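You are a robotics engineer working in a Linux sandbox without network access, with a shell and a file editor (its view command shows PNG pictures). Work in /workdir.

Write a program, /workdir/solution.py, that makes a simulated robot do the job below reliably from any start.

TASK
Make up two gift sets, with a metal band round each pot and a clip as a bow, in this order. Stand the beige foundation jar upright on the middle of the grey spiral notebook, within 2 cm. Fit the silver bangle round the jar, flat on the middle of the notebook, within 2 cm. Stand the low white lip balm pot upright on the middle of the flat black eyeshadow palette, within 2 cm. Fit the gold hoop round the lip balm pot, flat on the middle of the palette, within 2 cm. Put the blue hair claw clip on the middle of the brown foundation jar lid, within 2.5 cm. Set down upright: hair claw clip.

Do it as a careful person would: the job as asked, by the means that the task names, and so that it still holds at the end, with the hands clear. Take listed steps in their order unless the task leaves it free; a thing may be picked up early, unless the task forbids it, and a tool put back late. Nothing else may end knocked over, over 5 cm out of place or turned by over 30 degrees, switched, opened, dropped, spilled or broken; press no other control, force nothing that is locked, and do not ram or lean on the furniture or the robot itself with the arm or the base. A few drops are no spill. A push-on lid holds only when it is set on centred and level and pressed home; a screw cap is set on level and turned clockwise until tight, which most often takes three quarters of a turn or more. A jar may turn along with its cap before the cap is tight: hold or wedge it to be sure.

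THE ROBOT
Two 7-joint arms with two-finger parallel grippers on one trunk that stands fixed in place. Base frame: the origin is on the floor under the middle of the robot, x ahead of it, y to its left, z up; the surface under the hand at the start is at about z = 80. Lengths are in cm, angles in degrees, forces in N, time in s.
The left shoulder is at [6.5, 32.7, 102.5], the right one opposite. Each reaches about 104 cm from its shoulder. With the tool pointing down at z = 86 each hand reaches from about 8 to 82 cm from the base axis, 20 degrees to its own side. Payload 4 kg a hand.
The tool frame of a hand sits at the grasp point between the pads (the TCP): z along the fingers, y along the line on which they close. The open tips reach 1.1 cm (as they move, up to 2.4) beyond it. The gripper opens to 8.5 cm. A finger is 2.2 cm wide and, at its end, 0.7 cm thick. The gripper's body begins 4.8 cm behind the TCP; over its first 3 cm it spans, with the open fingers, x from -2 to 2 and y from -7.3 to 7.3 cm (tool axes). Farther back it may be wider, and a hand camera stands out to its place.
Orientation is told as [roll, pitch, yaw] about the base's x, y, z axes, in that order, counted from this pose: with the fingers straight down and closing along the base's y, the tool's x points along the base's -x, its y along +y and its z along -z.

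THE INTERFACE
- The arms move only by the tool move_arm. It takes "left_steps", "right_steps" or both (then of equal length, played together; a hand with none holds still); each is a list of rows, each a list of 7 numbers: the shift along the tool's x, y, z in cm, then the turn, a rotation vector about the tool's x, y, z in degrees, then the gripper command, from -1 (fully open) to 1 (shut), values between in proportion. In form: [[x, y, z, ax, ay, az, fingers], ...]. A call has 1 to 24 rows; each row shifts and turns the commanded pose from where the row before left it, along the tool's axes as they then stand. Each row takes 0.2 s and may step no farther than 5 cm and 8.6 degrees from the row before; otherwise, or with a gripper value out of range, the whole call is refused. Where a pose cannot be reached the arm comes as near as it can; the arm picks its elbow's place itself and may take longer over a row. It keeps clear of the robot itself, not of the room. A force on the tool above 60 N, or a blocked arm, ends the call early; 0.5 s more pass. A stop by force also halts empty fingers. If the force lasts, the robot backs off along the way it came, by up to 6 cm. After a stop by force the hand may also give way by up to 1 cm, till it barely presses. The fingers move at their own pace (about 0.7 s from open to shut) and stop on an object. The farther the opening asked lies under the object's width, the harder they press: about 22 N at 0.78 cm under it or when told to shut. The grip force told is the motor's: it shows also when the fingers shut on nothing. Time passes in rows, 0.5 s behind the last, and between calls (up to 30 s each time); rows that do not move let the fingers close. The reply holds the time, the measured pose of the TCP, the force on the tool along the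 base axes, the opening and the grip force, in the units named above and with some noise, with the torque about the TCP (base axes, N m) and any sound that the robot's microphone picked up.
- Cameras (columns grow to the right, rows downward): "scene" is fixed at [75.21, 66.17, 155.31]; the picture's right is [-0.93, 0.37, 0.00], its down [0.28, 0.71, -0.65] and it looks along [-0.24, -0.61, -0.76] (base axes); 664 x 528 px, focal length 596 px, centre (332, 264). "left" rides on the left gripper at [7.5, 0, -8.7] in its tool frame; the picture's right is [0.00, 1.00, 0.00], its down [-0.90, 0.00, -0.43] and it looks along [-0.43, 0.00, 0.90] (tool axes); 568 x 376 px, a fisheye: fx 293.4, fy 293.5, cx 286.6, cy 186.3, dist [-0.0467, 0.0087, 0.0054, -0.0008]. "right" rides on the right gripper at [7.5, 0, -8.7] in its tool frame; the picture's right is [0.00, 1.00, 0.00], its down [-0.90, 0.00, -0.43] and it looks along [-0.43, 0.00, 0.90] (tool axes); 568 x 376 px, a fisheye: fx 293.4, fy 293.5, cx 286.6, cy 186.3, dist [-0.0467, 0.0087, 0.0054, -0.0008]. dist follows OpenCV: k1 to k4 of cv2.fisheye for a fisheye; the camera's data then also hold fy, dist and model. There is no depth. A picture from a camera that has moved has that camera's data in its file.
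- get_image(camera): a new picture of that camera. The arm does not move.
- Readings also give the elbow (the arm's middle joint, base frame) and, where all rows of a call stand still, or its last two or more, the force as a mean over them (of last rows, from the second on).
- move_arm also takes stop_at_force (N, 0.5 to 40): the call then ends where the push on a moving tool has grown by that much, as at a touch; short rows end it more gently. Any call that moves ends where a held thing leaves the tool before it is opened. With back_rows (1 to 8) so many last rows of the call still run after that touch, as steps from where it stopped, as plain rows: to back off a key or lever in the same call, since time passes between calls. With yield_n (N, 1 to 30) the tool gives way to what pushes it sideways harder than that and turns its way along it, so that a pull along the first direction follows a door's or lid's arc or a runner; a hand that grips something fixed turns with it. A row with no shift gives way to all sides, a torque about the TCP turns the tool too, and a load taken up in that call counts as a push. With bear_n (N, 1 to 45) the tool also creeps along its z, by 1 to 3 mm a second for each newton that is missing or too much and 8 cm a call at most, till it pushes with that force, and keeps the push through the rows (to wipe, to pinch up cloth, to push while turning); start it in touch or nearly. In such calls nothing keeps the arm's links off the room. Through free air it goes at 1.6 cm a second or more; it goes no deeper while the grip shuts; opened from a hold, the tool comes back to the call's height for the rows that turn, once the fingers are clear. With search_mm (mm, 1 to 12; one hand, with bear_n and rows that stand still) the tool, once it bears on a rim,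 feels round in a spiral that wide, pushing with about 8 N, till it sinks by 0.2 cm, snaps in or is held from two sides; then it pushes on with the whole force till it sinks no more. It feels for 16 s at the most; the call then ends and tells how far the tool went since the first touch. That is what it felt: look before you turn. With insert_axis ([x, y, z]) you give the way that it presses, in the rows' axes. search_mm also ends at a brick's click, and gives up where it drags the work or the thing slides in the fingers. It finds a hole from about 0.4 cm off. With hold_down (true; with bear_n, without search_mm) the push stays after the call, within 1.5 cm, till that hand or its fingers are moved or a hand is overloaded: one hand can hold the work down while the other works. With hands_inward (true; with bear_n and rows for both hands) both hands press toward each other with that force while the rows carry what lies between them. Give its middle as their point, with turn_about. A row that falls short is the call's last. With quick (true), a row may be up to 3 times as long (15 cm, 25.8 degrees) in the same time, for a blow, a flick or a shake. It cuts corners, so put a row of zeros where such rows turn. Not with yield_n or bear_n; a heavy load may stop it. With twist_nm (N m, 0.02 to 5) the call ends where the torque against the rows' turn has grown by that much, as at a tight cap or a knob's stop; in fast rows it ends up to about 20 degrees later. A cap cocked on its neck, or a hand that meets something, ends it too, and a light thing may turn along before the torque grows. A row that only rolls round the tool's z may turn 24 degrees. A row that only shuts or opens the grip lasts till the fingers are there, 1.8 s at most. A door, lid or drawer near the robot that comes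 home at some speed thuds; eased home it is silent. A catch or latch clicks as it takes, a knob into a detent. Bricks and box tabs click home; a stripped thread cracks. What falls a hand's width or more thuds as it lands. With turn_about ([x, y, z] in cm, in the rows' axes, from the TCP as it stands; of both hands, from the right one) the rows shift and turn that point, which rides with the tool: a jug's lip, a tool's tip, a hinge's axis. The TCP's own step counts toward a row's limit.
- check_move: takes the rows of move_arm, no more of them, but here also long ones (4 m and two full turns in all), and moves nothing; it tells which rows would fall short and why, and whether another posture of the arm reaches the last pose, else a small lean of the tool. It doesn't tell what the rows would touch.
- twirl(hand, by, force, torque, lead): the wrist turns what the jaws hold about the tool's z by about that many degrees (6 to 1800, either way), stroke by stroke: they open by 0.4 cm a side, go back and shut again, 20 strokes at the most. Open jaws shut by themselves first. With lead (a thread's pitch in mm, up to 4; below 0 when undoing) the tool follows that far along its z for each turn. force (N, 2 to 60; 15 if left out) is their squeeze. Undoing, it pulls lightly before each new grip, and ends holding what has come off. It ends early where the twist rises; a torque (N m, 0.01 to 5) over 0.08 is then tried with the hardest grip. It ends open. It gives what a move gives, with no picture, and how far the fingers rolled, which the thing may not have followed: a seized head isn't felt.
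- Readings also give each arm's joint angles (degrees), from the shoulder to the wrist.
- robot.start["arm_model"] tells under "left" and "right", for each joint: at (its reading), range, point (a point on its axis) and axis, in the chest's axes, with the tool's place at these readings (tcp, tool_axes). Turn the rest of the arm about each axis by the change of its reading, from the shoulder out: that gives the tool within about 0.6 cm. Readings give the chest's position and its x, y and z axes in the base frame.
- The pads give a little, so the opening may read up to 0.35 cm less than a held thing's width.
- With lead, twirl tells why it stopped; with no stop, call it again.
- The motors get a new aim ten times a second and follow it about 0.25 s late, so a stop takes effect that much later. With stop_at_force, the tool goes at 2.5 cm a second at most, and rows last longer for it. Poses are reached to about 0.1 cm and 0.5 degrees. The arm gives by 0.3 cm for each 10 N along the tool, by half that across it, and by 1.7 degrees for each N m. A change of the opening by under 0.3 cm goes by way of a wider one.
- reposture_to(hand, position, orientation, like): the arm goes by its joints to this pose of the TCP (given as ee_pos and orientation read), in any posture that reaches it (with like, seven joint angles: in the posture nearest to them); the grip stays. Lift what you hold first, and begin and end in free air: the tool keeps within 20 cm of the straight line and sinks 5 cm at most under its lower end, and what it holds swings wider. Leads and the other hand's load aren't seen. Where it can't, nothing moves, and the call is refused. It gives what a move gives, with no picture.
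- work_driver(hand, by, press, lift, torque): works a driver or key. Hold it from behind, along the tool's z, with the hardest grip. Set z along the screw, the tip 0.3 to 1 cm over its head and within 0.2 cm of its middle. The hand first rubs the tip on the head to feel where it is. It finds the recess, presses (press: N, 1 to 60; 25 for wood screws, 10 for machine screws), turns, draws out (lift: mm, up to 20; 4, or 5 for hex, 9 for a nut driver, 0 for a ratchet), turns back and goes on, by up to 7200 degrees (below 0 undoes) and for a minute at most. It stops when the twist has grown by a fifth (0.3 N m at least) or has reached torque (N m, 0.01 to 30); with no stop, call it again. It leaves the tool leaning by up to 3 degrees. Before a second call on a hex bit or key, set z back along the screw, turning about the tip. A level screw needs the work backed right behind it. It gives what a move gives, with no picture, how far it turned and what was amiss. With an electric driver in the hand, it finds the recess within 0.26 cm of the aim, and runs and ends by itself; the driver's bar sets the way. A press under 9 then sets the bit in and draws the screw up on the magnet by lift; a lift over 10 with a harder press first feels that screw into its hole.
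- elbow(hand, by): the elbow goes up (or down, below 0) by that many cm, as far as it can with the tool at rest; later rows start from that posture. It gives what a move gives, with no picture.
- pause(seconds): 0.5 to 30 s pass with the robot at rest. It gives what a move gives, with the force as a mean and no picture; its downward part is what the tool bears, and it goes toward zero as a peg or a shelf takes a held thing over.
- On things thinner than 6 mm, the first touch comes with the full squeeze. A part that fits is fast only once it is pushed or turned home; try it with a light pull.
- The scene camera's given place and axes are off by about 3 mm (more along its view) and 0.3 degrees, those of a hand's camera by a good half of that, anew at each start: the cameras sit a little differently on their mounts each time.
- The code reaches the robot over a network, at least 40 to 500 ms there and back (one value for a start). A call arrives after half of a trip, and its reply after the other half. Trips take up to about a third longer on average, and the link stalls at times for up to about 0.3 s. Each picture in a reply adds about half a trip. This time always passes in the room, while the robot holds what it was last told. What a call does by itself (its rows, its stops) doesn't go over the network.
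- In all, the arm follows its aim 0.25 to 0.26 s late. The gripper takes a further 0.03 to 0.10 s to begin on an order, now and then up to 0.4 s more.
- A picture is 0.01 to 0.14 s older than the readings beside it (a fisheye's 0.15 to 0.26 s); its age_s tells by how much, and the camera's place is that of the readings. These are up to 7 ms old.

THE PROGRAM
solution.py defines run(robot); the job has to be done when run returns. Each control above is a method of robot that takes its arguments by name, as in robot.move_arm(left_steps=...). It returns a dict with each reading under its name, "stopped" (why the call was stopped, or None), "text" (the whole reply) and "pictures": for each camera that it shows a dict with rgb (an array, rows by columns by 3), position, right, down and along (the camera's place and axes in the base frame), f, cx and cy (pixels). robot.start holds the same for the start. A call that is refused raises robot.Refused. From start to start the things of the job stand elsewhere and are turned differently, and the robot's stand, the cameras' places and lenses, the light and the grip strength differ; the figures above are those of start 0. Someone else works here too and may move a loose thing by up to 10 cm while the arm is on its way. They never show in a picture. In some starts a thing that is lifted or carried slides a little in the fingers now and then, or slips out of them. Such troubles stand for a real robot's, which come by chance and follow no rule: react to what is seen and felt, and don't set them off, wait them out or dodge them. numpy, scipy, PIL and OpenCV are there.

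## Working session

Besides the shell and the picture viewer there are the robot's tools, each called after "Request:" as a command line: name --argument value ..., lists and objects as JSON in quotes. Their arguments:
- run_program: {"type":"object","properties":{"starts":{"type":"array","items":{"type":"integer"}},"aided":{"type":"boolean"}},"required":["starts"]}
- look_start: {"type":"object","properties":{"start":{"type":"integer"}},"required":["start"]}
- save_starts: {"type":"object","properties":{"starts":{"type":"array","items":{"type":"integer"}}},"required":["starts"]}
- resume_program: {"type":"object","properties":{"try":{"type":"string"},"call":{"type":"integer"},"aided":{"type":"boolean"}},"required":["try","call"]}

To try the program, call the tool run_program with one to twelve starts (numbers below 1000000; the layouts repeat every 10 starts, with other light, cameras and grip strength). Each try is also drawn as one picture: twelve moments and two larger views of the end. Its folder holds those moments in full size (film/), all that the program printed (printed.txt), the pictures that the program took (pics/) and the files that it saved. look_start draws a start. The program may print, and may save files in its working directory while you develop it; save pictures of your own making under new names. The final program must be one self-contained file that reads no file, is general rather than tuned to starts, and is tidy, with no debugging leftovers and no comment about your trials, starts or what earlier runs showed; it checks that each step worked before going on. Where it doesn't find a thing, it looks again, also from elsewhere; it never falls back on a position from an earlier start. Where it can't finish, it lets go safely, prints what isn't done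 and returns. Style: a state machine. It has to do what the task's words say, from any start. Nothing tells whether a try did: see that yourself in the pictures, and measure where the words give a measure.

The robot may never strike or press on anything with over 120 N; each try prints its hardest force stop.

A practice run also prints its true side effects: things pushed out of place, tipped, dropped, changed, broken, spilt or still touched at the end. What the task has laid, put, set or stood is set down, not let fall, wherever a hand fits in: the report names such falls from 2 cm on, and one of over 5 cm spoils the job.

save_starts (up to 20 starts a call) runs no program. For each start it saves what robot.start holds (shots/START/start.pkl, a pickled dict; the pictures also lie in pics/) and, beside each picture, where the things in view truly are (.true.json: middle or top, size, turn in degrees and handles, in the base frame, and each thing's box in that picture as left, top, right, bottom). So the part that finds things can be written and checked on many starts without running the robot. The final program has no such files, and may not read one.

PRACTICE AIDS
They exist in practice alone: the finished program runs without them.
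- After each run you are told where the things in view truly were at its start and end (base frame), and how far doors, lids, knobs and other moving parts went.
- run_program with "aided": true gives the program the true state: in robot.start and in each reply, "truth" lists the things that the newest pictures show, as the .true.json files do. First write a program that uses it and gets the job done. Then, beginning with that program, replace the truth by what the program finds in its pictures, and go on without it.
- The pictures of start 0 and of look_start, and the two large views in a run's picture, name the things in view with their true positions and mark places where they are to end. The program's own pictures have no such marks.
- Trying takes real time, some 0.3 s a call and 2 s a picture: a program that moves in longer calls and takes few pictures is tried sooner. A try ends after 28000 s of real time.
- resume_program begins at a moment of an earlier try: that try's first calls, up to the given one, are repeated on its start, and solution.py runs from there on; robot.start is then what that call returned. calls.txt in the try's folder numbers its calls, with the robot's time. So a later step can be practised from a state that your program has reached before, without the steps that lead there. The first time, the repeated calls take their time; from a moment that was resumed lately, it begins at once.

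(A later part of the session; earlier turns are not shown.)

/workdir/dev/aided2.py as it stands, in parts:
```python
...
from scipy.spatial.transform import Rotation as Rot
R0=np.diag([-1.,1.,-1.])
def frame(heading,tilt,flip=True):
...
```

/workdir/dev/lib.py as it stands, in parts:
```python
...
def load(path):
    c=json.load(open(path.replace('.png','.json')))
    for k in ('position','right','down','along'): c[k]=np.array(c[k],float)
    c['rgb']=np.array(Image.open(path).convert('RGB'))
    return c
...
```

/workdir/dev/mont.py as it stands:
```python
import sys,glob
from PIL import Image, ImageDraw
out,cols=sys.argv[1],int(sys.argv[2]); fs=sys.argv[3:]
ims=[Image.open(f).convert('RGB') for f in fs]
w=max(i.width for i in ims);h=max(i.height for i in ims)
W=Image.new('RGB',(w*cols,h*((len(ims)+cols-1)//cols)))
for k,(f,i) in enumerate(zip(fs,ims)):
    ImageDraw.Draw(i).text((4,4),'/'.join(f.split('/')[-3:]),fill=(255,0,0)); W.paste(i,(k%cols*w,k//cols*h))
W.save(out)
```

Request:
run_program --starts '[1,2,3,4]' --aided true

```text
start 1: the program ran to its end; ended at 300 s after 204 calls; force stops 0; side effects: none; picture: runs/005_start1/film.png
truly, at the start (base frame, cm): foundation jar middle [77.0, 37.4, 82.8], turned -120.0 degrees; spiral notebook middle [54.4, 1.8, 80.7], turned -139.0 degrees; bangle middle [82.3, 0.7, 80.2], turned 25.0 degrees; lip balm pot middle [75.1, 32.8, 81.1], turned -125.0 degrees; eyeshadow palette middle [59.0, 21.6, 80.4], turned -135.0 degrees; hoop earring middle [74.8, 9.9, 80.2], turned -29.0 degrees; hair claw clip middle [70.1, 20.2, 81.6], turned -125.0 degrees; foundation jar lid middle [77.0, 37.4, 84.7], turned -120.0 degrees; notebook cover middle [55.1, 1.6, 81.0], turned to -0.0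 degrees (shut 0.0, open 180.0); eyeshadow palette lid middle [59.0, 21.6, 81.3], turned to -0.0 degrees (shut 0.0, open 120.0); perfume bottle cap middle [70.7, 28.0, 85.9], turned -120.0 degrees; hair cream tube middle [79.2, 27.9, 96.7], turned -117.0 degrees; perfume bottle middle [70.7, 28.0, 83.1], turned -120.0 degrees
truly, at the end (base frame, cm): foundation jar middle [54.5, 1.7, 83.9], turned -83.0 degrees; spiral notebook middle [54.4, 1.8, 80.7], turned -139.0 degrees; bangle middle [54.4, 1.6, 81.3], turned 15.0 degrees; lip balm pot middle [59.0, 21.6, 82.6], turned -120.0 degrees; eyeshadow palette middle [59.0, 21.6, 80.4], turned -135.0 degrees; hoop earring middle [59.0, 21.6, 81.7], turned -24.0 degrees; hair claw clip middle [54.9, 2.6, 88.7], turned 148.0 degrees; foundation jar lid middle [54.5, 1.7, 85.8], turned -83.0 degrees; lip balm pot lid middle [59.0, 21.6, 83.6], turned -120.0 degrees; eyeshadow palette lid middle [59.0, 21.6, 81.3], turned to -0.0 degrees (shut 0.0, open 120.0); perfume bottle cap middle [70.7, 28.0, 85.9], turned -120.0 degrees; hair claw jaw middle [54.2, 1.5, 88.5], turned to -0.0 degrees (shut 0.0, open 50.0); perfume bottle middle [70.7, 28.0, 83.1], turned -120.0 degrees; hair cream tube middle [79.2, 27.9, 96.7], turned -117.0 degrees; notebook cover middle [55.1, 1.6, 81.0], turned to -0.0 degrees (shut 0.0, open 180.0); hair claw clip middle [72.4, 23.6, 81.2], turned -147.0 degrees
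truly, parts that move: notebook cover turns from 0 (shut) to 180 (open) degrees: -0 at the start, -0 to -0 on the way, -0 at the end; eyeshadow palette lid turns from 0 (shut) to 120 (open) degrees: -0 at the start, -0 to -0 on the way, -0 at the end; hair claw jaw turns from 0 (shut) to 50 (open) degrees: -0 at the start, -0 to -0 on the way, -0 at the end; hair claw jaw turns from 0 (shut) to 50 (open) degrees: -0 at the start, -0 to -0 on the way, -0 at the end; hair claw jaw turns from 0 (shut) to 50 (open) degrees: -0 at the start, -0 to -0 on the way, -0 at the end; hair claw jaw turns from 0 (shut) to 50 (open) degrees: -0 at the start, -0 to -0 on the way, -0 at the end; trinket box lid turns from 0 (shut) to 110 (open) degrees: 21.8 at the start, 21.8 to 21.8 on the way, 21.8 at the end; hair cream tube flip lid turns from 0 (shut) to 150 (open) degrees: -0 at the start, -0 to -0 on the way, -0 at the end
2, -0.8, -0.2] w 4.19 0.1  []
## trim [-0.08  0.07  0.08] -> [0.04 0.01 0.03]
  down t 262.1 at [70.42 19.65 82.77] err [-0.07  0.11  0.01] 0.2 q [ 33  58  36  61 -18  61 -61] F [0.0, -0.3, -0.8] w 4.19 0.0  []
  grip 1.4 -> 2.38 28.2 [0.4, -0.3, 0.0] [70.41 19.66 82.78] None
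## inhand held hair claw clip [-0.1  -0.65  1.19] tilt 0 w 2.38 z 81.6
  lift t 267.2 at [70.5  19.7  84.31] err [0.01 0.16 0.05] 0.2 q [ 33  58  36  60 -18  63 -61] F [0.1, -0.3, -1.5] w 2.38 27.6  []
## inhand lifted hair claw clip [-0.12 -0.6   1.18] tilt 0 w 2.38 z 83.1
   t 270.8 at [69.4  18.65 88.39] err [-0.09  0.11  0.13] 0.1 q [ 35  54  37  60 -17  67 -62] F [-0.5, 0.6, -1.2] w 2.38 27.9  []
  up t 272.1 at [69.49 18.77 92.15] err [-0.    0.23  0.15] 0.2 q [ 34  52  37  56 -16  72 -62] F [1.0, -0.4, -0.3] w 2.38 27.7  []
   t 274.3 at [64.6  13.86 92.15] err [0.01 0.   0.15] 0.5 q [ 35  39  23  78 -10  52 -23] F [-0.1, -0.5, 0.2] w 2.38 28.1  []
## PUT hair claw clip
  high t 276.5 at [54.12  1.79 96.35] err [-0.12 -0.08  0.2 ] 0.2 q [39 29 10 85 -7 51  6] F [0.2, -0.2, -1.0] w 2.38 27.8  []
## inhand high hair claw clip [-0.15 -0.64  1.24] tilt 0 w 2.38 z 95.1
  over t 280.1 at [54.1   1.8  92.16] err [-0.14 -0.07  0.01] 0.3 q [39 32  9 89 -8 44  6] F [-0.2, -0.7, 1.2] w 2.38 28.0  []
  trim t 281.3 at [54.27  1.9  92.15] err [-0.11 -0.03  0.02] 0.3 q [38 32  9 89 -8 45  6] F [-0.2, 0.0, -0.5] w 2.38 27.9  []
## trim [-0.14 -0.07  0.01] -> [0.03 0.03 0.  ]
## inhand over hair claw clip [-0.07 -0.63  1.19] tilt 0 w 2.38 z 91.0
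## held at [54.8, 2.3, 91.0] 0 goal [54.5  1.7]
  lower t 285.8 at [54.41  2.15 89.86] err [0.03 0.22 0.23] 0.3 q [38 34  8 91 -8 41  7] F [1.1, 0.3, 0.2] w 2.38 27.5 stopped in row 4 (left hand): the force on the tool changed by as much as was asked; the commanded pose now li []
  grip 4.5 -> 4.56 0.1 [-0.2, -0.3, 0.4] [54.35  2.09 89.85] None
   t 288.5 at [54.26  2.13 93.  ] err [-0.15 -0.02  0.14] 0.1 q [38 31  9 88 -7 46  6] F [-0.3, 0.1, 0.0] w 4.56 0.2  []
   t 289.9 at [53.31  2.47 98.76] err [-0.23 -0.24  0.04] 0.1 q [39 27  9 85 -6 54  5] F [-0.2, 0.5, -0.8] w 4.56 0.1  []
## inhand after hair claw clip [-1.37 -1.   10.  ] tilt 0 w 4.56 z 88.7
## put at [54.9, 2.6, 88.7] 0 goal [54.5  1.7]
  up t 294.3 at [ 53.42   2.55 102.04] err [-0.12 -0.16  0.04] 0.1 q [38 25  9 80 -6 60  4] F [-1.2, 0.0, -1.0] w 4.56 0.1  []
   t 297.5 at [ 41.74  29.86 108.13] err [-0.26 -0.14  0.13] 0.5 q [ 28  -5  20 107   4  63  -9] F [0.2, 1.0, 0.2] w 4.56 0.1  []

start 2: the program ran to its end; ended at 228 s after 205 calls; force stops 0; side effects: none; picture: runs/005_start2/film.png
truly, at the start (base frame, cm): foundation jar middle [77.0, 30.3, 82.8], turned -120.0 degrees; spiral notebook middle [52.0, -5.2, 80.7], turned -135.0 degrees; bangle middle [71.0, 3.4, 80.2], turned 124.0 degrees; lip balm pot middle [75.1, 25.7, 81.1], turned -125.0 degrees; eyeshadow palette middle [57.6, 9.8, 80.4], turned -46.0 degrees; hoop earring middle [80.5, -0.9, 80.2], turned 22.0 degrees; hair claw clip middle [70.1, 13.1, 81.6], turned -125.0 degrees; foundation jar lid middle [77.0, 30.3, 84.7], turned -120.0 degrees; notebook cover middle [52.7, -5.3, 81.0], turned to -0.0 degrees (shut 0.0, open 180.0); eyeshadow palette lid middle [57.6, 9.8, 81.3], turned to -0.0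 degrees (shut 0.0, open 120.0); perfume bottle cap middle [70.7, 20.9, 85.9], turned -120.0 degrees
truly, at the end (base frame, cm): foundation jar middle [52.1, -5.3, 83.9], turned -90.0 degrees; spiral notebook middle [52.0, -5.2, 80.7], turned -135.0 degrees; bangle middle [52.1, -5.4, 81.3], turned 109.0 degrees; lip balm pot middle [57.6, 9.8, 82.6], turned -120.0 degrees; eyeshadow palette middle [57.6, 9.8, 80.4], turned -46.0 degrees; hoop earring middle [57.5, 9.8, 81.7], turned 22.0 degrees; hair claw clip middle [52.4, -4.9, 88.7], turned 141.0 degrees; foundation jar lid middle [52.1, -5.3, 85.8], turned -90.0 degrees; lip balm pot lid middle [57.6, 9.8, 83.6], turned -120.0 degrees; eyeshadow palette lid middle [57.6, 9.8, 81.3], turned to -0.0 degrees (shut 0.0, open 120.0); perfume bottle cap middle [70.7, 20.9, 85.9], turned -120.0 degrees; hair claw jaw middle [51.6, -5.9, 88.5], turned to -0.0 degrees (shut 0.0, open 50.0); perfume bottle middle [70.7, 20.9, 83.1], turned -120.0 degrees; hair cream tube middle [79.2, 20.8, 96.7], turned -117.0 degrees; hair claw clip middle [72.4, 16.5, 81.2], turned -147.0 degrees; notebook cover middle [52.7, -5.3, 81.0], turned to -0.0 degrees (shut 0.0, open 180.0)
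truly, parts that move: notebook cover turns from 0 (shut) to 180 (open) degrees: -0 at the start, -0 to -0 on the way, -0 at the end; eyeshadow palette lid turns from 0 (shut) to 120 (open) degrees: -0 at the start, -0 to -0 on the way, -0 at the end; hair claw jaw turns from 0 (shut) to 50 (open) degrees: -0 at the start, -0 to -0 on the way, -0 at the end; hair claw jaw turns from 0 (shut) to 50 (open) degrees: -0 at the start, -0 to -0 on the way, -0 at the end; hair claw jaw turns from 0 (shut) to 50 (open) degrees: -0 at the start, -0 to -0 on the way, -0 at the end; hair claw jaw turns from 0 (shut) to 50 (open) degrees: -0 at the start, -0 to -0 on the way, -0 at the end; trinket box lid turns from 0 (shut) to 110 (open) degrees: 21.8 at the start, 21.8 to 21.8 on the way, 21.8 at the end; hair cream tube flip lid turns from 0 (shut) to 150 (open) degrees: -0 at the start, -0 to -0 on the way, -0 at the end
68 -68] F [-1.1, 0.0, 0.9] w 4.2 0.1  []
  grip 1.4 -> 2.4 20.2 [-0.7, 0.0, 1.4] [70.38 12.46 82.87] None
## inhand held hair claw clip [ 0.02 -0.6   1.32] tilt 0 w 2.4 z 81.6
  lift t 201.6 at [70.37 12.48 84.34] err [-0.06  0.04 -0.11] 0.2 q [ 38  61  37  52 -19  69 -68] F [0.2, 0.0, 1.0] w 2.4 20.0  []
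## inhand lifted hair claw clip [ 0.01 -0.58  1.3 ] tilt 0 w 2.4 z 83.1
   t 204.2 at [69.31 11.34 88.45] err [-0.12 -0.1  -0.  ] 0.2 q [ 40  59  40  50 -19  74 -68] F [-0.6, 0.5, -0.7] w 2.4 20.0  []
  up t 205.3 at [69.33 11.29 91.98] err [-0.1  -0.15 -0.02] 0.3 q [ 39  57  40  46 -19  79 -68] F [-0.3, 0.4, -0.3] w 2.4 19.2  []
   t 207.1 at [64.49  6.77 91.89] err [-0.1   0.01 -0.11] 0.4 q [ 43  44  28  70 -12  57 -28] F [0.2, 0.2, -0.6] w 2.4 19.6  []
## PUT hair claw clip
  high t 209.2 at [51.92 -5.07 96.01] err [ 0.06  0.03 -0.14] 0.4 q [47 32 12 81 -8 52  6] F [-0.6, 0.8, 0.1] w 2.4 20.4  []
## inhand high hair claw clip [-0.03 -0.66  1.3 ] tilt 0 w 2.4 z 94.7
  over t 211.8 at [51.93 -5.06 91.88] err [ 0.07  0.04 -0.27] 0.3 q [46 35 11 84 -9 46  7] F [-0.6, 0.4, -0.2] w 2.4 19.9  []
  trim t 212.6 at [51.84 -5.12 92.25] err [ 0.04  0.03 -0.16] 0.2 q [46 35 11 84 -9 47  7] F [0.2, 0.3, 0.0] w 2.4 19.7  []
## trim [ 0.07  0.04 -0.27] -> [-0.02 -0.02  0.1 ]
  trim t 213.5 at [51.83 -5.12 92.11] err [ 0.01  0.01 -0.2 ] 0.2 q [46 35 11 84 -9 47  7] F [0.7, 0.3, -0.3] w 2.4 19.9  []
## trim [-0.02 -0.02  0.1 ] -> [-0.03 -0.02 -0.04]
## inhand over hair claw clip [ 0.01 -0.59  1.38] tilt 0 w 2.4 z 90.8
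## held at [52.5, -4.9, 90.8] 0 goal [52.1 -5.3]
  lower t 216.9 at [51.77 -5.18 89.96] err [-0.05 -0.05  0.15] 0.2 q [46 36 11 86 -9 43  7] F [0.2, -0.4, 0.7] w 2.4 20.3 stopped in row 4 (left hand): the force on the tool changed by as much as was asked; the commanded pose now li []
  grip 4.5 -> 4.49 0.0 [1.0, 0.8, 0.9] [51.77 -5.17 89.95] None
   t 219.0 at [51.76 -5.08 93.01] err [-0.01  0.1   0.05] 0.0 q [46 34 11 84 -8 48  6] F [0.5, -0.2, 0.0] w 4.49 0.1  []
   t 220.1 at [50.89 -4.4  99.01] err [-0.08  0.12  0.19] 0.1 q [47 29 11 80 -7 56  5] F [-0.5, -0.5, -0.4] w 4.49 0.1  []
## inhand after hair claw clip [-1.26 -0.51 10.3 ] tilt 0 w 4.49 z 88.7
## put at [52.4, -4.9, 88.7] 0 goal [52.1 -5.3]
  up t 222.9 at [ 51.04  -4.46 102.02] err [0.07 0.06 0.02] 0.1 q [47 28 11 76 -7 61  5] F [-0.4, -0.6, 0.3] w 4.49 0.2  []
   t 226.4 at [ 41.92  29.96 108.04] err [-0.08 -0.04  0.04] 0.3 q [ 33  -5  25 106   4  63  -9] F [-0.2, -0.1, 0.4] w 4.49 0.1  []

start 3: the program ran to its end; ended at 216 s after 206 calls; force stops 0; side effects: none; picture: runs/005_start3/film.png
truly, at the start (base frame, cm): foundation jar middle [73.5, 33.9, 82.8], turned -120.0 degrees; spiral notebook middle [54.3, -7.5, 80.7], turned 48.0 degrees; bangle middle [60.5, 8.9, 80.2], turned 22.0 degrees; lip balm pot middle [71.6, 29.3, 81.1], turned -125.0 degrees; eyeshadow palette middle [55.5, 18.0, 80.4], turned -135.0 degrees; hoop earring middle [74.5, -0.4, 80.2], turned 15.0 degrees; hair claw clip middle [66.6, 16.6, 81.6], turned -125.0 degrees; foundation jar lid middle [73.5, 33.9, 84.7], turned -120.0 degrees; notebook cover middle [53.6, -7.4, 81.0], turned to -0.0 degrees (shut 0.0, open 180.0); perfume bottle cap middle [67.2, 24.4, 85.9], turned -120.0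 degrees; eyeshadow palette lid middle [55.5, 18.0, 81.3], turned to -0.0 degrees (shut 0.0, open 120.0); hair cream tube middle [75.7, 24.4, 96.7], turned -117.0 degrees; perfume bottle middle [67.2, 24.4, 83.1], turned -120.0 degrees; lip balm pot lid middle [71.6, 29.3, 82.1], turned -125.0 degrees; hair claw jaw middle [67.6, 15.8, 81.4], turned to -0.0 degrees (shut 0.0, open 50.0); hair claw clip middle [68.9, 20.0, 81.2], turned -147.0 degrees
truly, at the end (base frame, cm): foundation jar middle [54.4, -7.6, 83.9], turned -90.0 degrees; spiral notebook middle [54.3, -7.5, 80.7], turned 48.0 degrees; bangle middle [54.4, -7.6, 81.3], turned 5.0 degrees; lip balm pot middle [55.4, 17.9, 82.6], turned -120.0 degrees; eyeshadow palette middle [55.5, 18.0, 80.4], turned -135.0 degrees; hoop earring middle [55.4, 17.9, 81.7], turned 25.0 degrees; hair claw clip middle [54.7, -7.3, 88.7], turned 140.0 degrees; foundation jar lid middle [54.4, -7.6, 85.8], turned -90.0 degrees; lip balm pot lid middle [55.4, 17.9, 83.6], turned -120.0 degrees; eyeshadow palette lid middle [55.5, 18.0, 81.3], turned to -0.0 degrees (shut 0.0, open 120.0); perfume bottle cap middle [67.2, 24.4, 85.9], turned -120.0 degrees; perfume bottle middle [67.2, 24.4, 83.1], turned -120.0 degrees; hair cream tube middle [75.7, 24.4, 96.7], turned -117.0 degrees; hair claw jaw middle [53.9, -8.2, 88.5], turned to -0.0 degrees (shut 0.0, open 50.0); hair claw clip middle [68.9, 20.0, 81.2], turned -147.0 degrees; hair claw jaw middle [69.4, 19.1, 80.9], turned to -0.0 degrees (shut 0.0, open 50.0)
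truly, parts that move: notebook cover turns from 0 (shut) to 180 (open) degrees: -0 at the start, -0 to -0 on the way, -0 at the end; eyeshadow palette lid turns from 0 (shut) to 120 (open) degrees: -0 at the start, -0 to -0 on the way, -0 at the end; hair claw jaw turns from 0 (shut) to 50 (open) degrees: -0 at the start, -0 to -0 on the way, -0 at the end; hair claw jaw turns from 0 (shut) to 50 (open) degrees: -0 at the start, -0 to -0 on the way, -0 at the end; hair claw jaw turns from 0 (shut) to 50 (open) degrees: -0 at the start, -0 to -0 on the way, -0 at the end; hair claw jaw turns from 0 (shut) to 50 (open) degrees: -0 at the start, -0 to -0 on the way, -0 at the end; trinket box lid turns from 0 (shut) to 110 (open) degrees: 21.8 at the start, 21.8 to 21.8 on the way, 21.8 at the end; hair cream tube flip lid turns from 0 (shut) to 150 (open) degrees: -0 at the start, -0 to -0 on the way, -0 at the end
 F [1.5, -0.5, 0.1] w 4.21 0.0  []
## trim [0.08 0.02 0.05] -> [ 0.   -0.07  0.03]
  down t 190.1 at [66.9  15.99 82.98] err [0.15 0.17 0.05] 0.3 q [ 33  54  22  67  -4  58 -74] F [0.6, -0.2, -0.5] w 4.21 0.0  []
  grip 1.4 -> 2.41 39.6 [-0.6, -0.3, 0.6] [66.89 15.99 82.97] None
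## inhand held hair claw clip [-0.03 -0.59  1.42] tilt 0 w 2.41 z 81.6
  lift t 193.5 at [66.88 16.13 84.37] err [ 0.13  0.31 -0.06] 0.3 q [ 33  52  22  66  -3  59 -73] F [0.1, 0.5, -0.3] w 2.41 40.3  []
## inhand lifted hair claw clip [-0.05 -0.56  1.41] tilt 0 w 2.41 z 83.0
   t 195.7 at [65.75 15.11 88.47] err [0.   0.29 0.04] 0.3 q [ 34  49  23  65  -3  64 -74] F [-1.1, 1.3, -0.2] w 2.41 39.4  []
  up t 196.8 at [65.8  14.96 92.06] err [0.05 0.14 0.06] 0.3 q [ 34  47  23  62  -2  69 -74] F [-0.1, -0.3, -0.3] w 2.41 39.4  []
   t 198.6 at [61.29 10.36 92.  ] err [0.2 0.1 0. ] 0.2 q [ 32  37   9  80   4  51 -38] F [0.4, -1.0, -0.3] w 2.41 40.0  []
## PUT hair claw clip
  high t 200.5 at [54.31 -7.19 95.97] err [ 0.15  0.21 -0.18] 0.4 q [35 37 -8 72  7 56 -4] F [0.4, 0.0, -1.0] w 2.41 39.3  []
## inhand high hair claw clip [-0.11 -0.63  1.41] tilt 1 w 2.41 z 94.6
  over t 202.7 at [54.49 -7.4  92.04] err [ 0.33  0.   -0.11] 0.4 q [35 40 -8 75  7 51 -5] F [0.5, -0.3, 0.8] w 2.41 40.1  []
  trim t 203.5 at [54.21 -7.41 92.17] err [ 0.37 -0.01 -0.08] 0.4 q [36 39 -8 76  7 51 -5] F [0.2, -0.3, -0.4] w 2.41 40.0  []
## trim [ 0.33  0.   -0.11] -> [ 0.05 -0.01  0.02]
## inhand over hair claw clip [-0.05 -0.56  1.38] tilt 1 w 2.41 z 90.8
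## held at [54.8, -7.2, 90.8] 1 goal [54.4 -7.6]
  lower t 206.7 at [54.16 -7.41 90.06] err [ 0.32 -0.01  0.31] 0.4 q [36 41 -8 77  7 48 -6] F [-1.0, 0.3, 1.0] w 2.41 39.5 stopped in row 4 (left hand): the force on the tool changed by as much as was asked; the commanded pose now li []
  grip 4.5 -> 4.55 0.2 [-0.2, 0.5, 0.2] [54.16 -7.41 90.05] None
   t 208.6 at [54.08 -7.21 92.84] err [-0.08  0.2  -0.22] 0.0 q [35 39 -8 76  7 51 -5] F [0.3, -1.1, -0.7] w 4.55 0.1  []
   t 209.6 at [53.45 -6.56 98.97] err [0.08 0.18 0.05] 0.1 q [35 34 -9 71  6 60 -4] F [0.6, -0.8, 0.3] w 4.55 0.1  []
## inhand after hair claw clip [-1.17 -0.19 10.24] tilt 0 w 4.55 z 88.7
## put at [54.7, -7.3, 88.7] 0 goal [54.4 -7.6]
  up t 211.9 at [ 53.43  -6.48 101.94] err [ 0.06  0.26 -0.06] 0.1 q [35 33 -9 68  6 64 -4] F [-0.6, 1.1, 0.1] w 4.55 0.0  []
   t 215.2 at [ 41.82  30.34 107.75] err [-0.18  0.34 -0.25] 0.2 q [ 12  -4   7 106   2  63  -6] F [-0.4, 0.3, 0.5] w 4.55 0.0  []

start 4: the program ran to its end; ended at 278 s after 278 calls; force stops 0; side effects: none; picture: runs/005_start4/film.png
truly, at the start (base frame, cm): foundation jar middle [77.0, 30.3, 82.8], turned -120.0 degrees; spiral notebook middle [61.4, -14.3, 80.7], turned 132.0 degrees; bangle middle [65.8, 5.0, 80.2], turned -135.0 degrees; lip balm pot middle [75.1, 25.7, 81.1], turned -125.0 degrees; eyeshadow palette middle [61.1, 13.4, 80.4], turned -139.0 degrees; hoop earring middle [78.7, -1.8, 80.2], turned -32.0 degrees; hair claw clip middle [70.1, 13.1, 81.6], turned -125.0 degrees; foundation jar lid middle [77.0, 30.3, 84.7], turned -120.0 degrees; perfume bottle cap middle [70.7, 20.9, 85.9], turned -120.0 degrees; eyeshadow palette lid middle [61.1, 13.5, 81.3], turned to -0.0 degrees (shut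 0.0, open 120.0); notebook cover middle [61.2, -15.0, 81.0], turned to -0.0 degrees (shut 0.0, open 180.0); perfume bottle middle [70.7, 20.9, 83.1], turned -120.0 degrees; hair cream tube middle [79.2, 20.8, 96.7], turned -117.0 degrees; lip balm pot lid middle [75.1, 25.7, 82.1], turned -125.0 degrees; hair claw clip middle [72.4, 16.5, 81.2], turned -147.0 degrees; hair claw jaw middle [71.1, 12.3, 81.4], turned to -0.0 degrees (shut 0.0, open 50.0)
truly, at the end (base frame, cm): foundation jar middle [62.0, -12.7, 83.9], turned -97.0 degrees; spiral notebook middle [62.0, -12.7, 80.7], turned 126.0 degrees; bangle middle [65.6, 5.0, 80.2], turned -133.0 degrees; lip balm pot middle [61.5, 13.9, 82.6], turned -124.0 degrees; eyeshadow palette middle [61.1, 13.4, 80.4], turned -139.0 degrees; hoop earring middle [61.4, 13.8, 81.7], turned -30.0 degrees; hair claw clip middle [62.3, -12.3, 88.7], turned 141.0 degrees; foundation jar lid middle [62.0, -12.7, 85.8], turned -97.0 degrees; lip balm pot lid middle [61.5, 13.9, 83.6], turned -124.0 degrees; eyeshadow palette lid middle [61.1, 13.4, 81.3], turned to -0.0 degrees (shut 0.0, open 120.0); perfume bottle cap middle [70.7, 20.9, 85.9], turned -120.0 degrees; perfume bottle middle [70.7, 20.9, 83.1], turned -120.0 degrees; hair cream tube middle [79.2, 20.8, 96.7], turned -117.0 degrees; hair claw jaw middle [61.5, -13.3, 88.5], turned to -0.0 degrees (shut 0.0, open 50.0); hair claw clip middle [72.4, 16.5, 81.2], turned -147.0 degrees; hair claw jaw middle [73.0, 15.6, 80.9], turned to -0.0 degrees (shut 0.0, open 50.0)
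truly, parts that move: eyeshadow palette lid turns from 0 (shut) to 120 (open) degrees: -0 at the start, -0 to -0 on the way, -0 at the end; notebook cover turns from 0 (shut) to 180 (open) degrees: -0 at the start, -0 to -0 on the way, -0 at the end; hair claw jaw turns from 0 (shut) to 50 (open) degrees: -0 at the start, -0 to -0 on the way, -0 at the end; hair claw jaw turns from 0 (shut) to 50 (open) degrees: -0 at the start, -0 to -0 on the way, -0 at the end; hair claw jaw turns from 0 (shut) to 50 (open) degrees: -0 at the start, -0 to -0 on the way, -0 at the end; hair claw jaw turns from 0 (shut) to 50 (open) degrees: -0 at the start, -0 to -0 on the way, -0 at the end; trinket box lid turns from 0 (shut) to 110 (open) degrees: 21.8 at the start, 21.8 to 21.8 on the way, 21.8 at the end; hair cream tube flip lid turns from 0 (shut) to 150 (open) degrees: -0 at the start, -0 to -0 on the way, -0 at the end
.57 83.66] err [-0.03  0.08  0.17] 0.3 q [ 35  61  31  52 -13  68 -70] F [-0.2, -0.5, 0.4] w 4.25 0.0  []
## trim [-0.06  0.02  0.15] -> [0.02 0.07 0.01]
  down t 250.2 at [70.45 12.44 82.76] err [-0.02 -0.05  0.07] 0.3 q [ 35  61  30  52 -13  67 -71] F [1.1, -0.1, 0.3] w 4.25 0.1  []
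  grip 1.4 -> 2.39 26.7 [-0.2, -0.4, 0.9] [70.44 12.44 82.76] None
## inhand held hair claw clip [ 0.04 -0.66  1.21] tilt 0 w 2.39 z 81.6
  lift t 253.8 at [70.52 12.56 84.27] err [0.05 0.07 0.08] 0.3 q [ 35  60  31  51 -13  68 -70] F [0.7, 0.7, -0.2] w 2.39 27.4  []
## inhand lifted hair claw clip [ 0.05 -0.63  1.22] tilt 0 w 2.39 z 83.1
   t 256.4 at [69.54 11.61 88.34] err [0.07 0.12 0.15] 0.3 q [ 36  57  31  50 -12  73 -71] F [0.1, 0.1, -0.7] w 2.39 26.8  []
  up t 257.4 at [69.57 11.49 92.05] err [0.1  0.   0.05] 0.3 q [ 36  56  31  46 -12  78 -71] F [0.5, 0.5, -0.2] w 2.39 26.9  []
   t 259.3 at [64.5   6.78 92.13] err [-0.09  0.02  0.13] 0.5 q [ 38  43  19  70  -5  56 -33] F [0.2, 0.1, -0.2] w 2.39 27.1  []
## PUT hair claw clip
  high t 261.4 at [ 61.71 -12.49  96.26] err [-0.05  0.02  0.11] 0.3 q [40 50  3 45 -2 69  1] F [0.2, -0.1, -0.2] w 2.39 26.6  []
## MOVED notebook cover [61.2, -15.0, 81.0] -> [61.8, -13.4, 81.0] None None None
## inhand high hair claw clip [ 0.03 -0.66  1.2 ] tilt 1 w 2.39 z 95.1
  over t 263.8 at [ 61.76 -12.47  92.18] err [-0.    0.04  0.03] 0.4 q [40 52  2 50 -2 63  1] F [0.4, -1.0, -0.2] w 2.39 26.3  []
## inhand over hair claw clip [ 0.03 -0.61  1.17] tilt 1 w 2.39 z 91.1
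## held at [62.4, -12.2, 91.1] 1 goal [ 62.  -12.7]
  lower t 267.2 at [ 61.68 -12.54  89.87] err [-0.08 -0.03  0.22] 0.3 q [40 53  2 53 -2 59  1] F [-0.2, 0.1, -0.7] w 2.39 26.6 stopped in row 4 (left hand): the force on the tool changed by as much as was asked; the commanded pose now li []
  grip 4.5 -> 4.5 0.0 [0.1, 0.2, 0.0] [ 61.68 -12.54  89.86] None
   t 269.2 at [ 61.79 -12.56  92.87] err [ 0.11 -0.02  0.  ] 0.0 q [40 52  2 49 -2 64  1] F [-0.2, -0.6, -0.5] w 4.5 0.1  []
   t 270.2 at [ 60.86 -11.84  98.74] err [-0.02  0.04  0.01] 0.0 q [40 48  2 46 -2 71  1] F [0.3, 0.1, -0.3] w 4.5 0.0  []
## inhand after hair claw clip [-1.3  -0.58 10.  ] tilt 0 w 4.43 z 88.7
## put at [62.3, -12.3, 88.7] 0 goal [ 62.  -12.7]
  up t 272.8 at [ 60.88 -11.81 102.03] err [0.   0.07 0.03] 0.0 q [40 48  2 40 -2 77  1] F [-0.2, -0.8, -1.1] w 4.48 0.1  []
   t 276.6 at [ 42.1   30.03 108.07] err [0.1  0.03 0.07] 0.4 q [ 22  -4  16 106   3  64  -8] F [1.0, -0.7, -0.6] w 4.48 0.1  []
```

```bash
cd /workdir; for s in 1 2 3; do grep -E '^## (MOVED|LOST|STOP|moved)' runs/005_start$s/printed.txt | cut -c1-200; done; echo ---; grep -vE '^## trim|^  trim' runs/005_start4/printed.txt | sed -n '/PUT foundation/,/PICK hoop/p' | sed -E 's/ q \[[^]]*\]//; s/\[\]$//' | cut -c1-170
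```

```text
---
## PUT foundation jar
  high t 58.9 at [ 61.21 -14.25  91.43] err [-0.09 -0.03  0.13] 0.3 F [0.0, -0.4, -0.1] w 4.68 24.6  
## inhand high foundation jar [-0.71  0.01  1.24] tilt 0 w 4.68 z 89.9
  over t 61.2 at [ 61.35 -14.18  87.37] err [0.05 0.04 0.07] 0.2 F [0.2, -0.1, -0.9] w 4.68 24.9  
## inhand over foundation jar [-0.75 -0.03  1.23] tilt 0 w 4.68 z 85.9
## held at [61.4, -14.2, 85.9] 0 goal [ 61.4 -14.3]
  lower t 64.4 at [ 61.33 -14.29  85.31] err [ 0.03 -0.07  0.51] 0.2 F [-0.6, 0.0, 0.1] w 4.68 24.7 stopped in row 4 (left hand): the force on the tool changed by as much
  grip 6.5 -> 6.48 0.1 [-0.1, -0.2, 0.0] [ 61.32 -14.29  85.3 ] None
   t 66.4 at [ 61.26 -14.23  88.27] err [-0.07  0.06 -0.04] 0.0 F [0.1, -0.4, -0.7] w 6.48 0.0  
   t 67.5 at [ 59.57 -12.91  93.66] err [-0.15  0.   -0.04] 0.0 F [-0.3, 0.5, -0.3] w 6.48 0.1  
## inhand after foundation jar [-3.3  -0.1   9.45] tilt 0 w 6.48 z 83.9
## put at [61.3, -14.3, 83.9] 0 goal [ 61.4 -14.3]
  up t 69.8 at [ 59.67 -12.92  94.07] err [-0.05 -0.01  0.07] 0.1 F [0.5, 0.5, 0.0] w 6.48 0.2  
   t 71.6 at [63.61  3.08 93.9 ] err [-0.19  0.08 -0.1 ] 0.3 F [0.3, -0.6, 0.1] w 6.48 0.0  
## PICK bangle
  grip 8.5 -> 8.47 0.1 [0.4, -0.8, 0.4] [63.62  3.17 93.88] None
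  hover t 73.6 at [64.7   5.49 90.46] err [-0.08  0.01 -0.01] 0.2 F [0.4, 0.0, 0.5] w 8.47 0.0  
  pre t 76.1 at [66.07  5.01 85.27] err [-0.06  0.17  0.01] 0.1 F [-0.8, -0.1, 0.1] w 8.47 0.1  
  down t 79.1 at [66.01  4.86 82.55] err [-0.12  0.02 -0.01] 0.1 F [-0.2, 0.6, 0.3] w 8.47 0.1  
  down t 80.8 at [66.16  4.9  81.88] err [-0.1   0.07  0.12] 0.3 F [-1.2, 1.5, 2.1] w 8.51 0.7  
  grip 6.4 -> 6.6 4.4 [-2.2, -0.7, 10.1] [66.16  4.54 82.47] None
## inhand held bangle [-1.32  0.25  1.91] tilt 0 w 6.6 z 80.2
  lift t 84.3 at [66.    4.87 82.95] err [-0.26  0.04 -0.31] 0.0 F [0.1, -1.1, 0.5] w 6.41 0.0 stopped in row 2 (left hand): the held thing left the tool; the commanded p
## inhand lost [-1.4   0.38  2.43] tilt 0 w 6.41 z 80.2
## LOST bangle [65.5, 4.7, 80.2] 0 hand [66.01  4.88 82.98] stopped in row 2 (left hand): the held thing left the tool; the commanded pose is now the measured one
  grip 8.5 -> 8.53 0.0 [0.9, 0.5, 0.0] [66.    4.88 82.98] None
   t 88.6 at [66.    4.89 99.99] err [ 0.    0.02 -0.01] 0.1 F [-0.2, -1.3, -0.4] w 8.53 0.1  
  up t 90.9 at [66.02  4.86 99.96] err [ 0.02 -0.01 -0.04] 0.0 F [0.4, -0.4, -0.3] w 8.53 0.0  
   t 92.1 at [63.49  2.73 93.98] err [-0.01  0.03 -0.02] 0.2 F [-0.6, 0.2, -0.5] w 8.53 0.0  
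## PICK bangle
  grip 8.5 -> 8.53 0.0 [-1.3, -0.9, -0.6] [63.46  2.73 93.93] None
  hover t 94.0 at [64.41  5.29 90.5 ] err [-0.07  0.11  0.03] 0.3 F [0.2, 0.1, 0.1] w 8.53 0.0  
  pre t 96.5 at [65.84  4.51 85.21] err [ 0.01 -0.03 -0.05] 0.3 F [-0.1, -0.2, 0.0] w 8.53 0.0  
  down t 99.5 at [65.73  4.56 82.53] err [-0.1   0.02 -0.03] 0.3 F [-0.3, 0.5, 0.5] w 8.53 0.1  
  down t 101.5 at [65.87  4.54 82.37] err [-0.07  0.02  0.59] 0.4 F [0.0, 1.1, 0.5] w 8.53 0.1 stopped in row 1 (left hand): the force on the tool changed by as much as w
  grip 6.4 -> 6.5 2.0 [-0.8, -0.7, 5.9] [65.98  4.31 82.92] None
## MOVED foundation jar [61.5, -14.1, 83.9] -> [61.9, -13.6, 83.9] 0 -92.0 -93.0
## MOVED spiral notebook [61.6, -14.2, 80.7] -> [61.9, -13.6, 80.7] 0 131.0 129.0
## inhand held bangle [-1.59 -0.19  2.28] tilt 0 w 6.5 z 80.2
  lift t 104.8 at [65.83  4.51 83.86] err [-0.04 -0.03 -0.01] 0.1 F [0.5, 0.3, 0.9] w 6.44 0.0  
## inhand lost [-1.75 -0.03  3.25] tilt 0 w 6.44 z 80.2
## LOST bangle [65.5, 4.7, 80.2] 0 hand [65.86  4.52 83.87] None
  grip 8.5 -> 8.52 0.0 [-0.6, -1.4, 0.0] [65.86  4.52 83.87] None
   t 109.1 at [65.81  4.55 99.87] err [-0.06  0.01 -0.13] 0.1 F [1.1, -0.1, -0.3] w 8.52 0.0  
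  up t 111.4 at [65.84  4.59 99.88] err [-0.03  0.05 -0.12] 0.1 F [0.1, -0.3, 0.0] w 8.52 0.0  
   t 112.5 at [63.46  2.72 94.05] err [-0.04  0.02  0.05] 0.1 F [0.8, -0.4, -0.3] w 8.52 0.1  
## PICK bangle
  grip 8.5 -> 8.52 0.0 [-0.4, 0.2, -0.1] [63.48  2.7  94.1 ] None
  hover t 114.3 at [64.37  5.13 90.43] err [-0.11 -0.05 -0.04] 0.2 F [0.3, 0.3, 0.6] w 8.52 0.0  
  pre t 116.9 at [65.73  4.58 85.24] err [-0.1   0.04 -0.02] 0.1 F [-0.5, 0.5, 0.7] w 8.52 0.1  
  down t 119.9 at [65.8   4.55 82.49] err [-0.03  0.01 -0.07] 0.1 F [1.0, -0.8, -0.1] w 8.52 0.1  
  down t 121.1 at [65.78  4.65 82.24] err [-0.05  0.11  0.48] 0.1 F [-0.9, 1.0, 1.5] w 8.52 0.0 stopped in row 1 (left hand): the force on the tool changed by as much as 
  grip 6.4 -> 6.49 1.1 [-0.3, -1.3, 6.0] [65.91  4.46 82.8 ] None
## MOVED foundation jar [61.9, -13.6, 83.9] -> [62.0, -12.7, 83.9] 0 -93.0 -97.0
## MOVED spiral notebook [61.9, -13.6, 80.7] -> [62.0, -12.7, 80.7] 0 129.0 126.0
## inhand held bangle [-1.47 -0.37  2.2 ] tilt 0 w 6.49 z 80.2
  lift t 124.6 at [65.75  4.57 83.77] err [-0.03 -0.08  0.03] 0.1 F [0.1, 0.4, 0.8] w 6.43 0.0  
## inhand lost [-1.64 -0.31  3.18] tilt 0 w 6.43 z 80.2
## LOST bangle [65.6, 5.0, 80.2] 0 hand [65.77  4.57 83.76] None
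  grip 8.5 -> 8.5 0.0 [-0.5, 0.3, 0.0] [65.77  4.57 83.77] None
   t 129.1 at [ 65.77   4.66 100.08] err [-0.01  0.01  0.08] 0.1 F [0.2, -0.5, -0.8] w 8.5 0.0  
  up t 131.4 at [ 65.81   4.66 100.05] err [0.03 0.01 0.05] 0.1 F [-0.4, -0.6, -0.4] w 8.5 0.0  
  via t 133.7 at [64.91 24.19 96.25] err [-0.09 -0.11  0.25] 0.3 F [-0.2, -0.1, 0.0] w 8.5 0.1  
  elbow t 135.5 at [64.89 24.16 96.1 ] err [-0.11 -0.14  0.1 ] 0.3 F [-0.7, 0.2, 0.7] w 8.5 0.0  
## PICK lip balm pot
  grip 5.6 -> 5.66 0.1 [-0.4, 0.0, -0.5] [64.89 24.16 96.11] None
  hover t 138.1 at [74.25 28.49 90.94] err [-0.04 -0.23  0.04] 0.4 F [0.0, 0.5, -0.7] w 5.66 0.0  
  pre t 140.7 at [75.06 26.19 86.29] err [ 0.13 -0.15  0.04] 0.3 F [-0.7, -0.1, -0.5] w 5.66 0.0  
  down t 143.7 at [75.01 26.17 83.62] err [ 0.08 -0.17  0.07] 0.3 F [0.3, -0.5, -0.3] w 5.66 0.1  
  down t 146.2 at [74.8  26.27 82.63] err [ 0.05 -0.15  0.07] 0.2 F [0.0, 1.3, -0.2] w 5.66 0.1  
  grip 3.5 -> 4.49 24.3 [0.3, 0.2, -0.1] [74.8  26.26 82.63] None
## inhand held lip balm pot [-0.47 -0.05  1.57] tilt 0 w 4.49 z 81.1
  lift t 149.6 at [74.84 26.34 84.19] err [ 0.09 -0.08  0.13] 0.2 F [0.3, 0.3, -1.3] w 4.49 24.2  
## inhand lifted lip balm pot [-0.45 -0.01  1.6 ] tilt 0 w 4.49 z 82.6
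   t 151.9 at [72.75 28.27 87.27] err [ 0.   -0.15  0.21] 0.2 F [-0.6, -0.7, -0.3] w 4.49 24.4  
  up t 153.1 at [72.74 28.41 91.18] err [-0.01 -0.01  0.18] 0.3 F [0.8, 0.7, -0.7] w 4.49 24.0  
  via t 154.5 at [64.99 22.33 91.08] err [-0.01  0.03  0.08] 0.4 F [0.2, -0.1, -0.8] w 4.49 24.4  
  via t 155.9 at [61.06 13.21 91.02] err [-0.04 -0.19  0.02] 0.4 F [-0.5, 0.0, -1.0] w 4.49 24.5  
## PUT lip balm pot
  high t 156.7 at [60.87 13.9  90.27] err [-0.   -0.12  0.02] 0.2 F [0.5, 0.3, -0.5] w 4.49 24.5  
## inhand high lip balm pot [-0.41 -0.02  1.58] tilt 0 w 4.49 z 88.8
  over t 159.1 at [60.87 13.95 86.38] err [-0.   -0.07  0.13] 0.2 F [0.2, 0.2, 0.4] w 4.49 24.4  
## inhand over lip balm pot [-0.47 -0.01  1.6 ] tilt 0 w 4.49 z 84.7
## held at [61.2, 13.5, 84.7] 0 goal [61.1 13.4]
  lower t 163.8 at [60.97 14.04 84.16] err [ 0.1  -0.13  0.45] 0.2 F [-0.3, 0.4, 0.5] w 4.49 24.3 stopped in row 4 (left hand): the force on the tool changed by as much a
  grip 6.0 -> 5.97 0.1 [-0.3, 0.2, -0.6] [60.97 14.04 84.16] None
   t 166.0 at [60.84 14.07 87.19] err [-0.13  0.03  0.03] 0.0 F [-0.8, -0.1, 1.2] w 5.97 0.0  
   t 167.2 at [59.88 16.4  92.27] err [-0.25  0.05 -0.04] 0.1 F [0.0, -0.9, -0.3] w 5.97 0.1  
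## inhand after lip balm pot [-3.44 -0.25  9.56] tilt 0 w 5.97 z 82.6
## put at [61.2, 13.5, 82.6] 0 goal [61.1 13.4]
  up t 169.5 at [59.85 16.23 93.83] err [-0.28 -0.12 -0.17] 0.1 F [-0.2, 1.2, 0.4] w 5.97 0.0  
   t 171.9 at [76.62 -3.67 94.04] err [-0.08  0.13  0.04] 0.1 F [0.2, -0.5, 0.6] w 5.97 0.1  
  elbow t 173.1 at [76.59 -3.71 94.05] err [-0.11  0.09  0.05] 0.2 F [-0.7, -0.1, 0.7] w 5.97 0.0  
## PICK hoop earring
```

```bash
cd /workdir; cat >> dev/lib.py <<'EOF'
def runlog(run):
    log=json.load(open(f'/workdir/runs/{run}/log.json'))
    fs=sorted(f for f in glob.glob(f'/workdir/runs/{run}/pics/*.png') if '/000_' not in f)
    assert len(fs)==len(log),(run,len(fs),len(log))
    for e,f in zip(log,fs):
        assert e['cam'] in f
        e['file']=f; e['run']=run
    return log
EOF
python3 -c "
import sys; sys.path.insert(0,'dev')
from lib import *
import os
l=runlog('005_start4')
fs=[e['file'] for e in l if e['cam']=='left' and (e['tag'].startswith('survey') or e['tag']=='home')]+[e['file'] for e in l if e['tag'] in('hover bangle','held bangle')][:2]
os.system('python3 dev/mont.py v/a.png 3 '+' '.join(fs))
"
```

```text
(no output)
```

View /workdir/v/a.png

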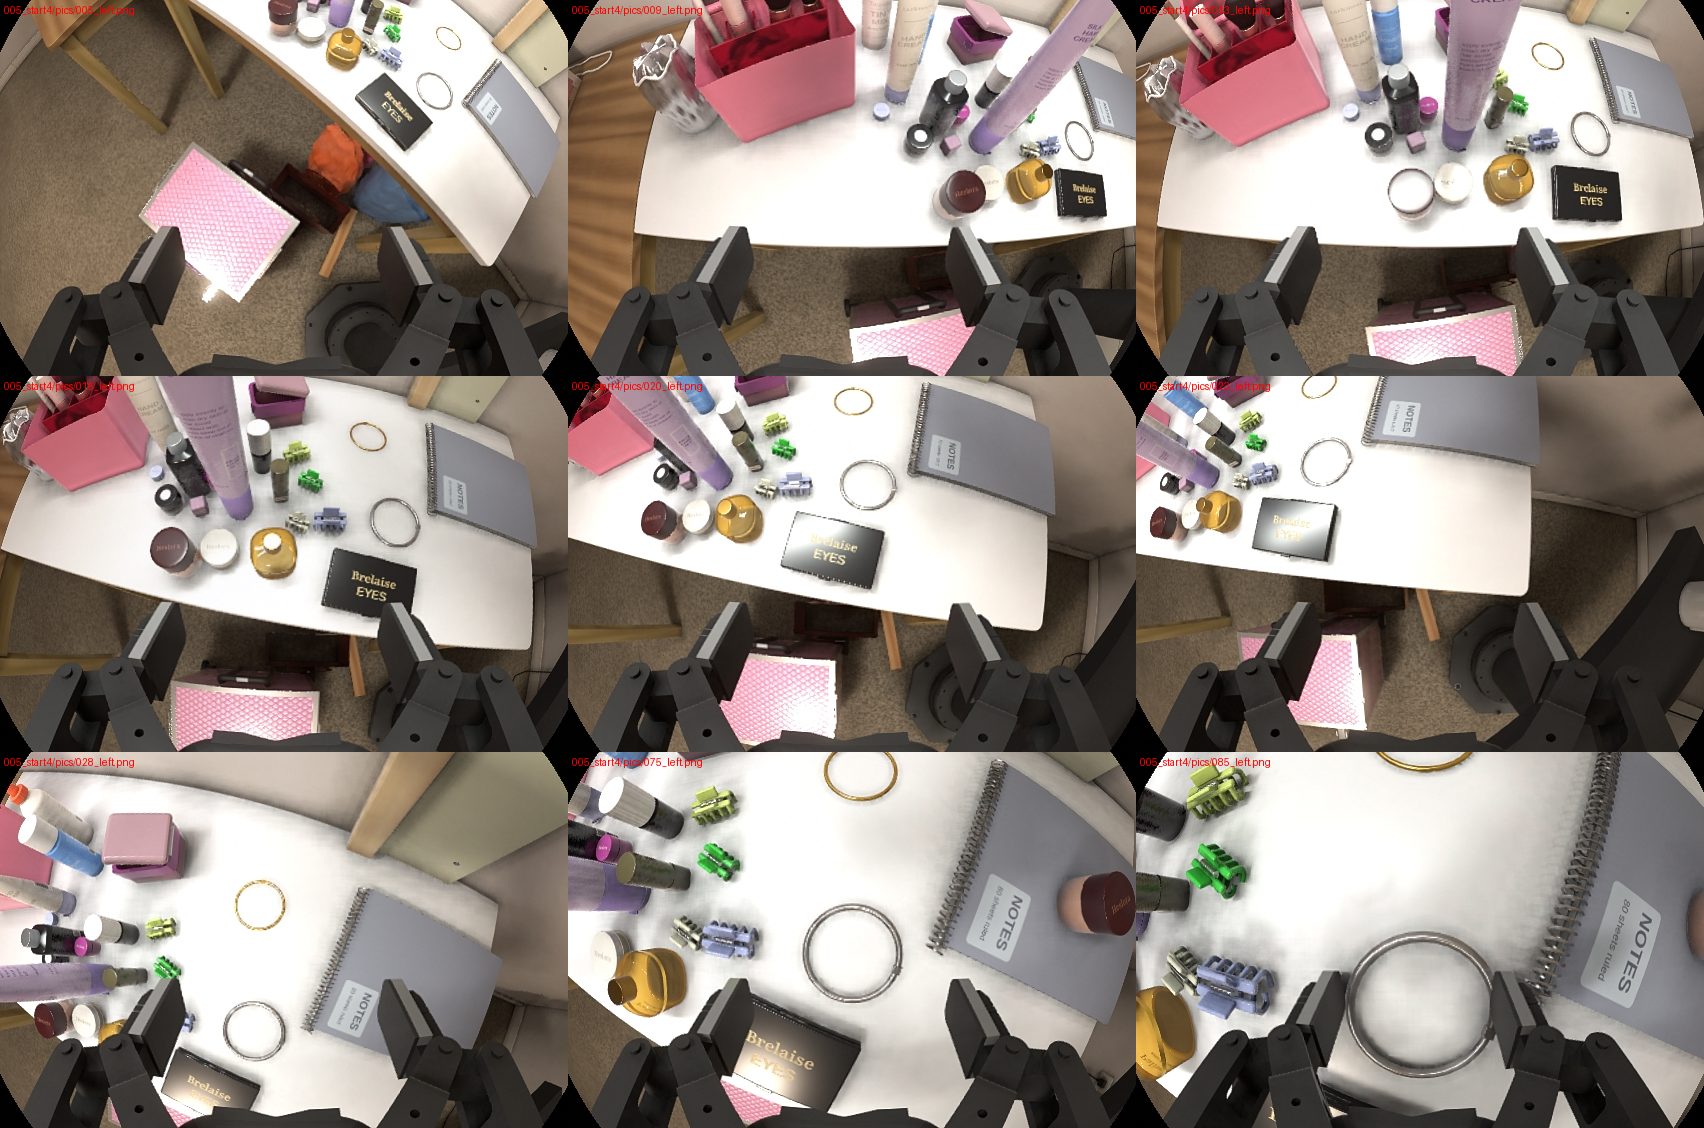

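```bash
cd /workdir; python3 - <<'EOF'
s=open('dev/aided2.py').read()
s=s.replace("R0=np.diag","""import builtins
def print(*a):
    t=' '.join(str(x) for x in a)
    open('trace.txt','a').write(t+'\\n')
    if t.startswith(('## MOVED','## LOST','## STOP','## moved')): builtins.print(t[:160])
R0=np.diag""",1)
open('solution.py','w').write(s); open('dev/aided2.py','w').write(s)
EOF
```

```text
(no output)
```

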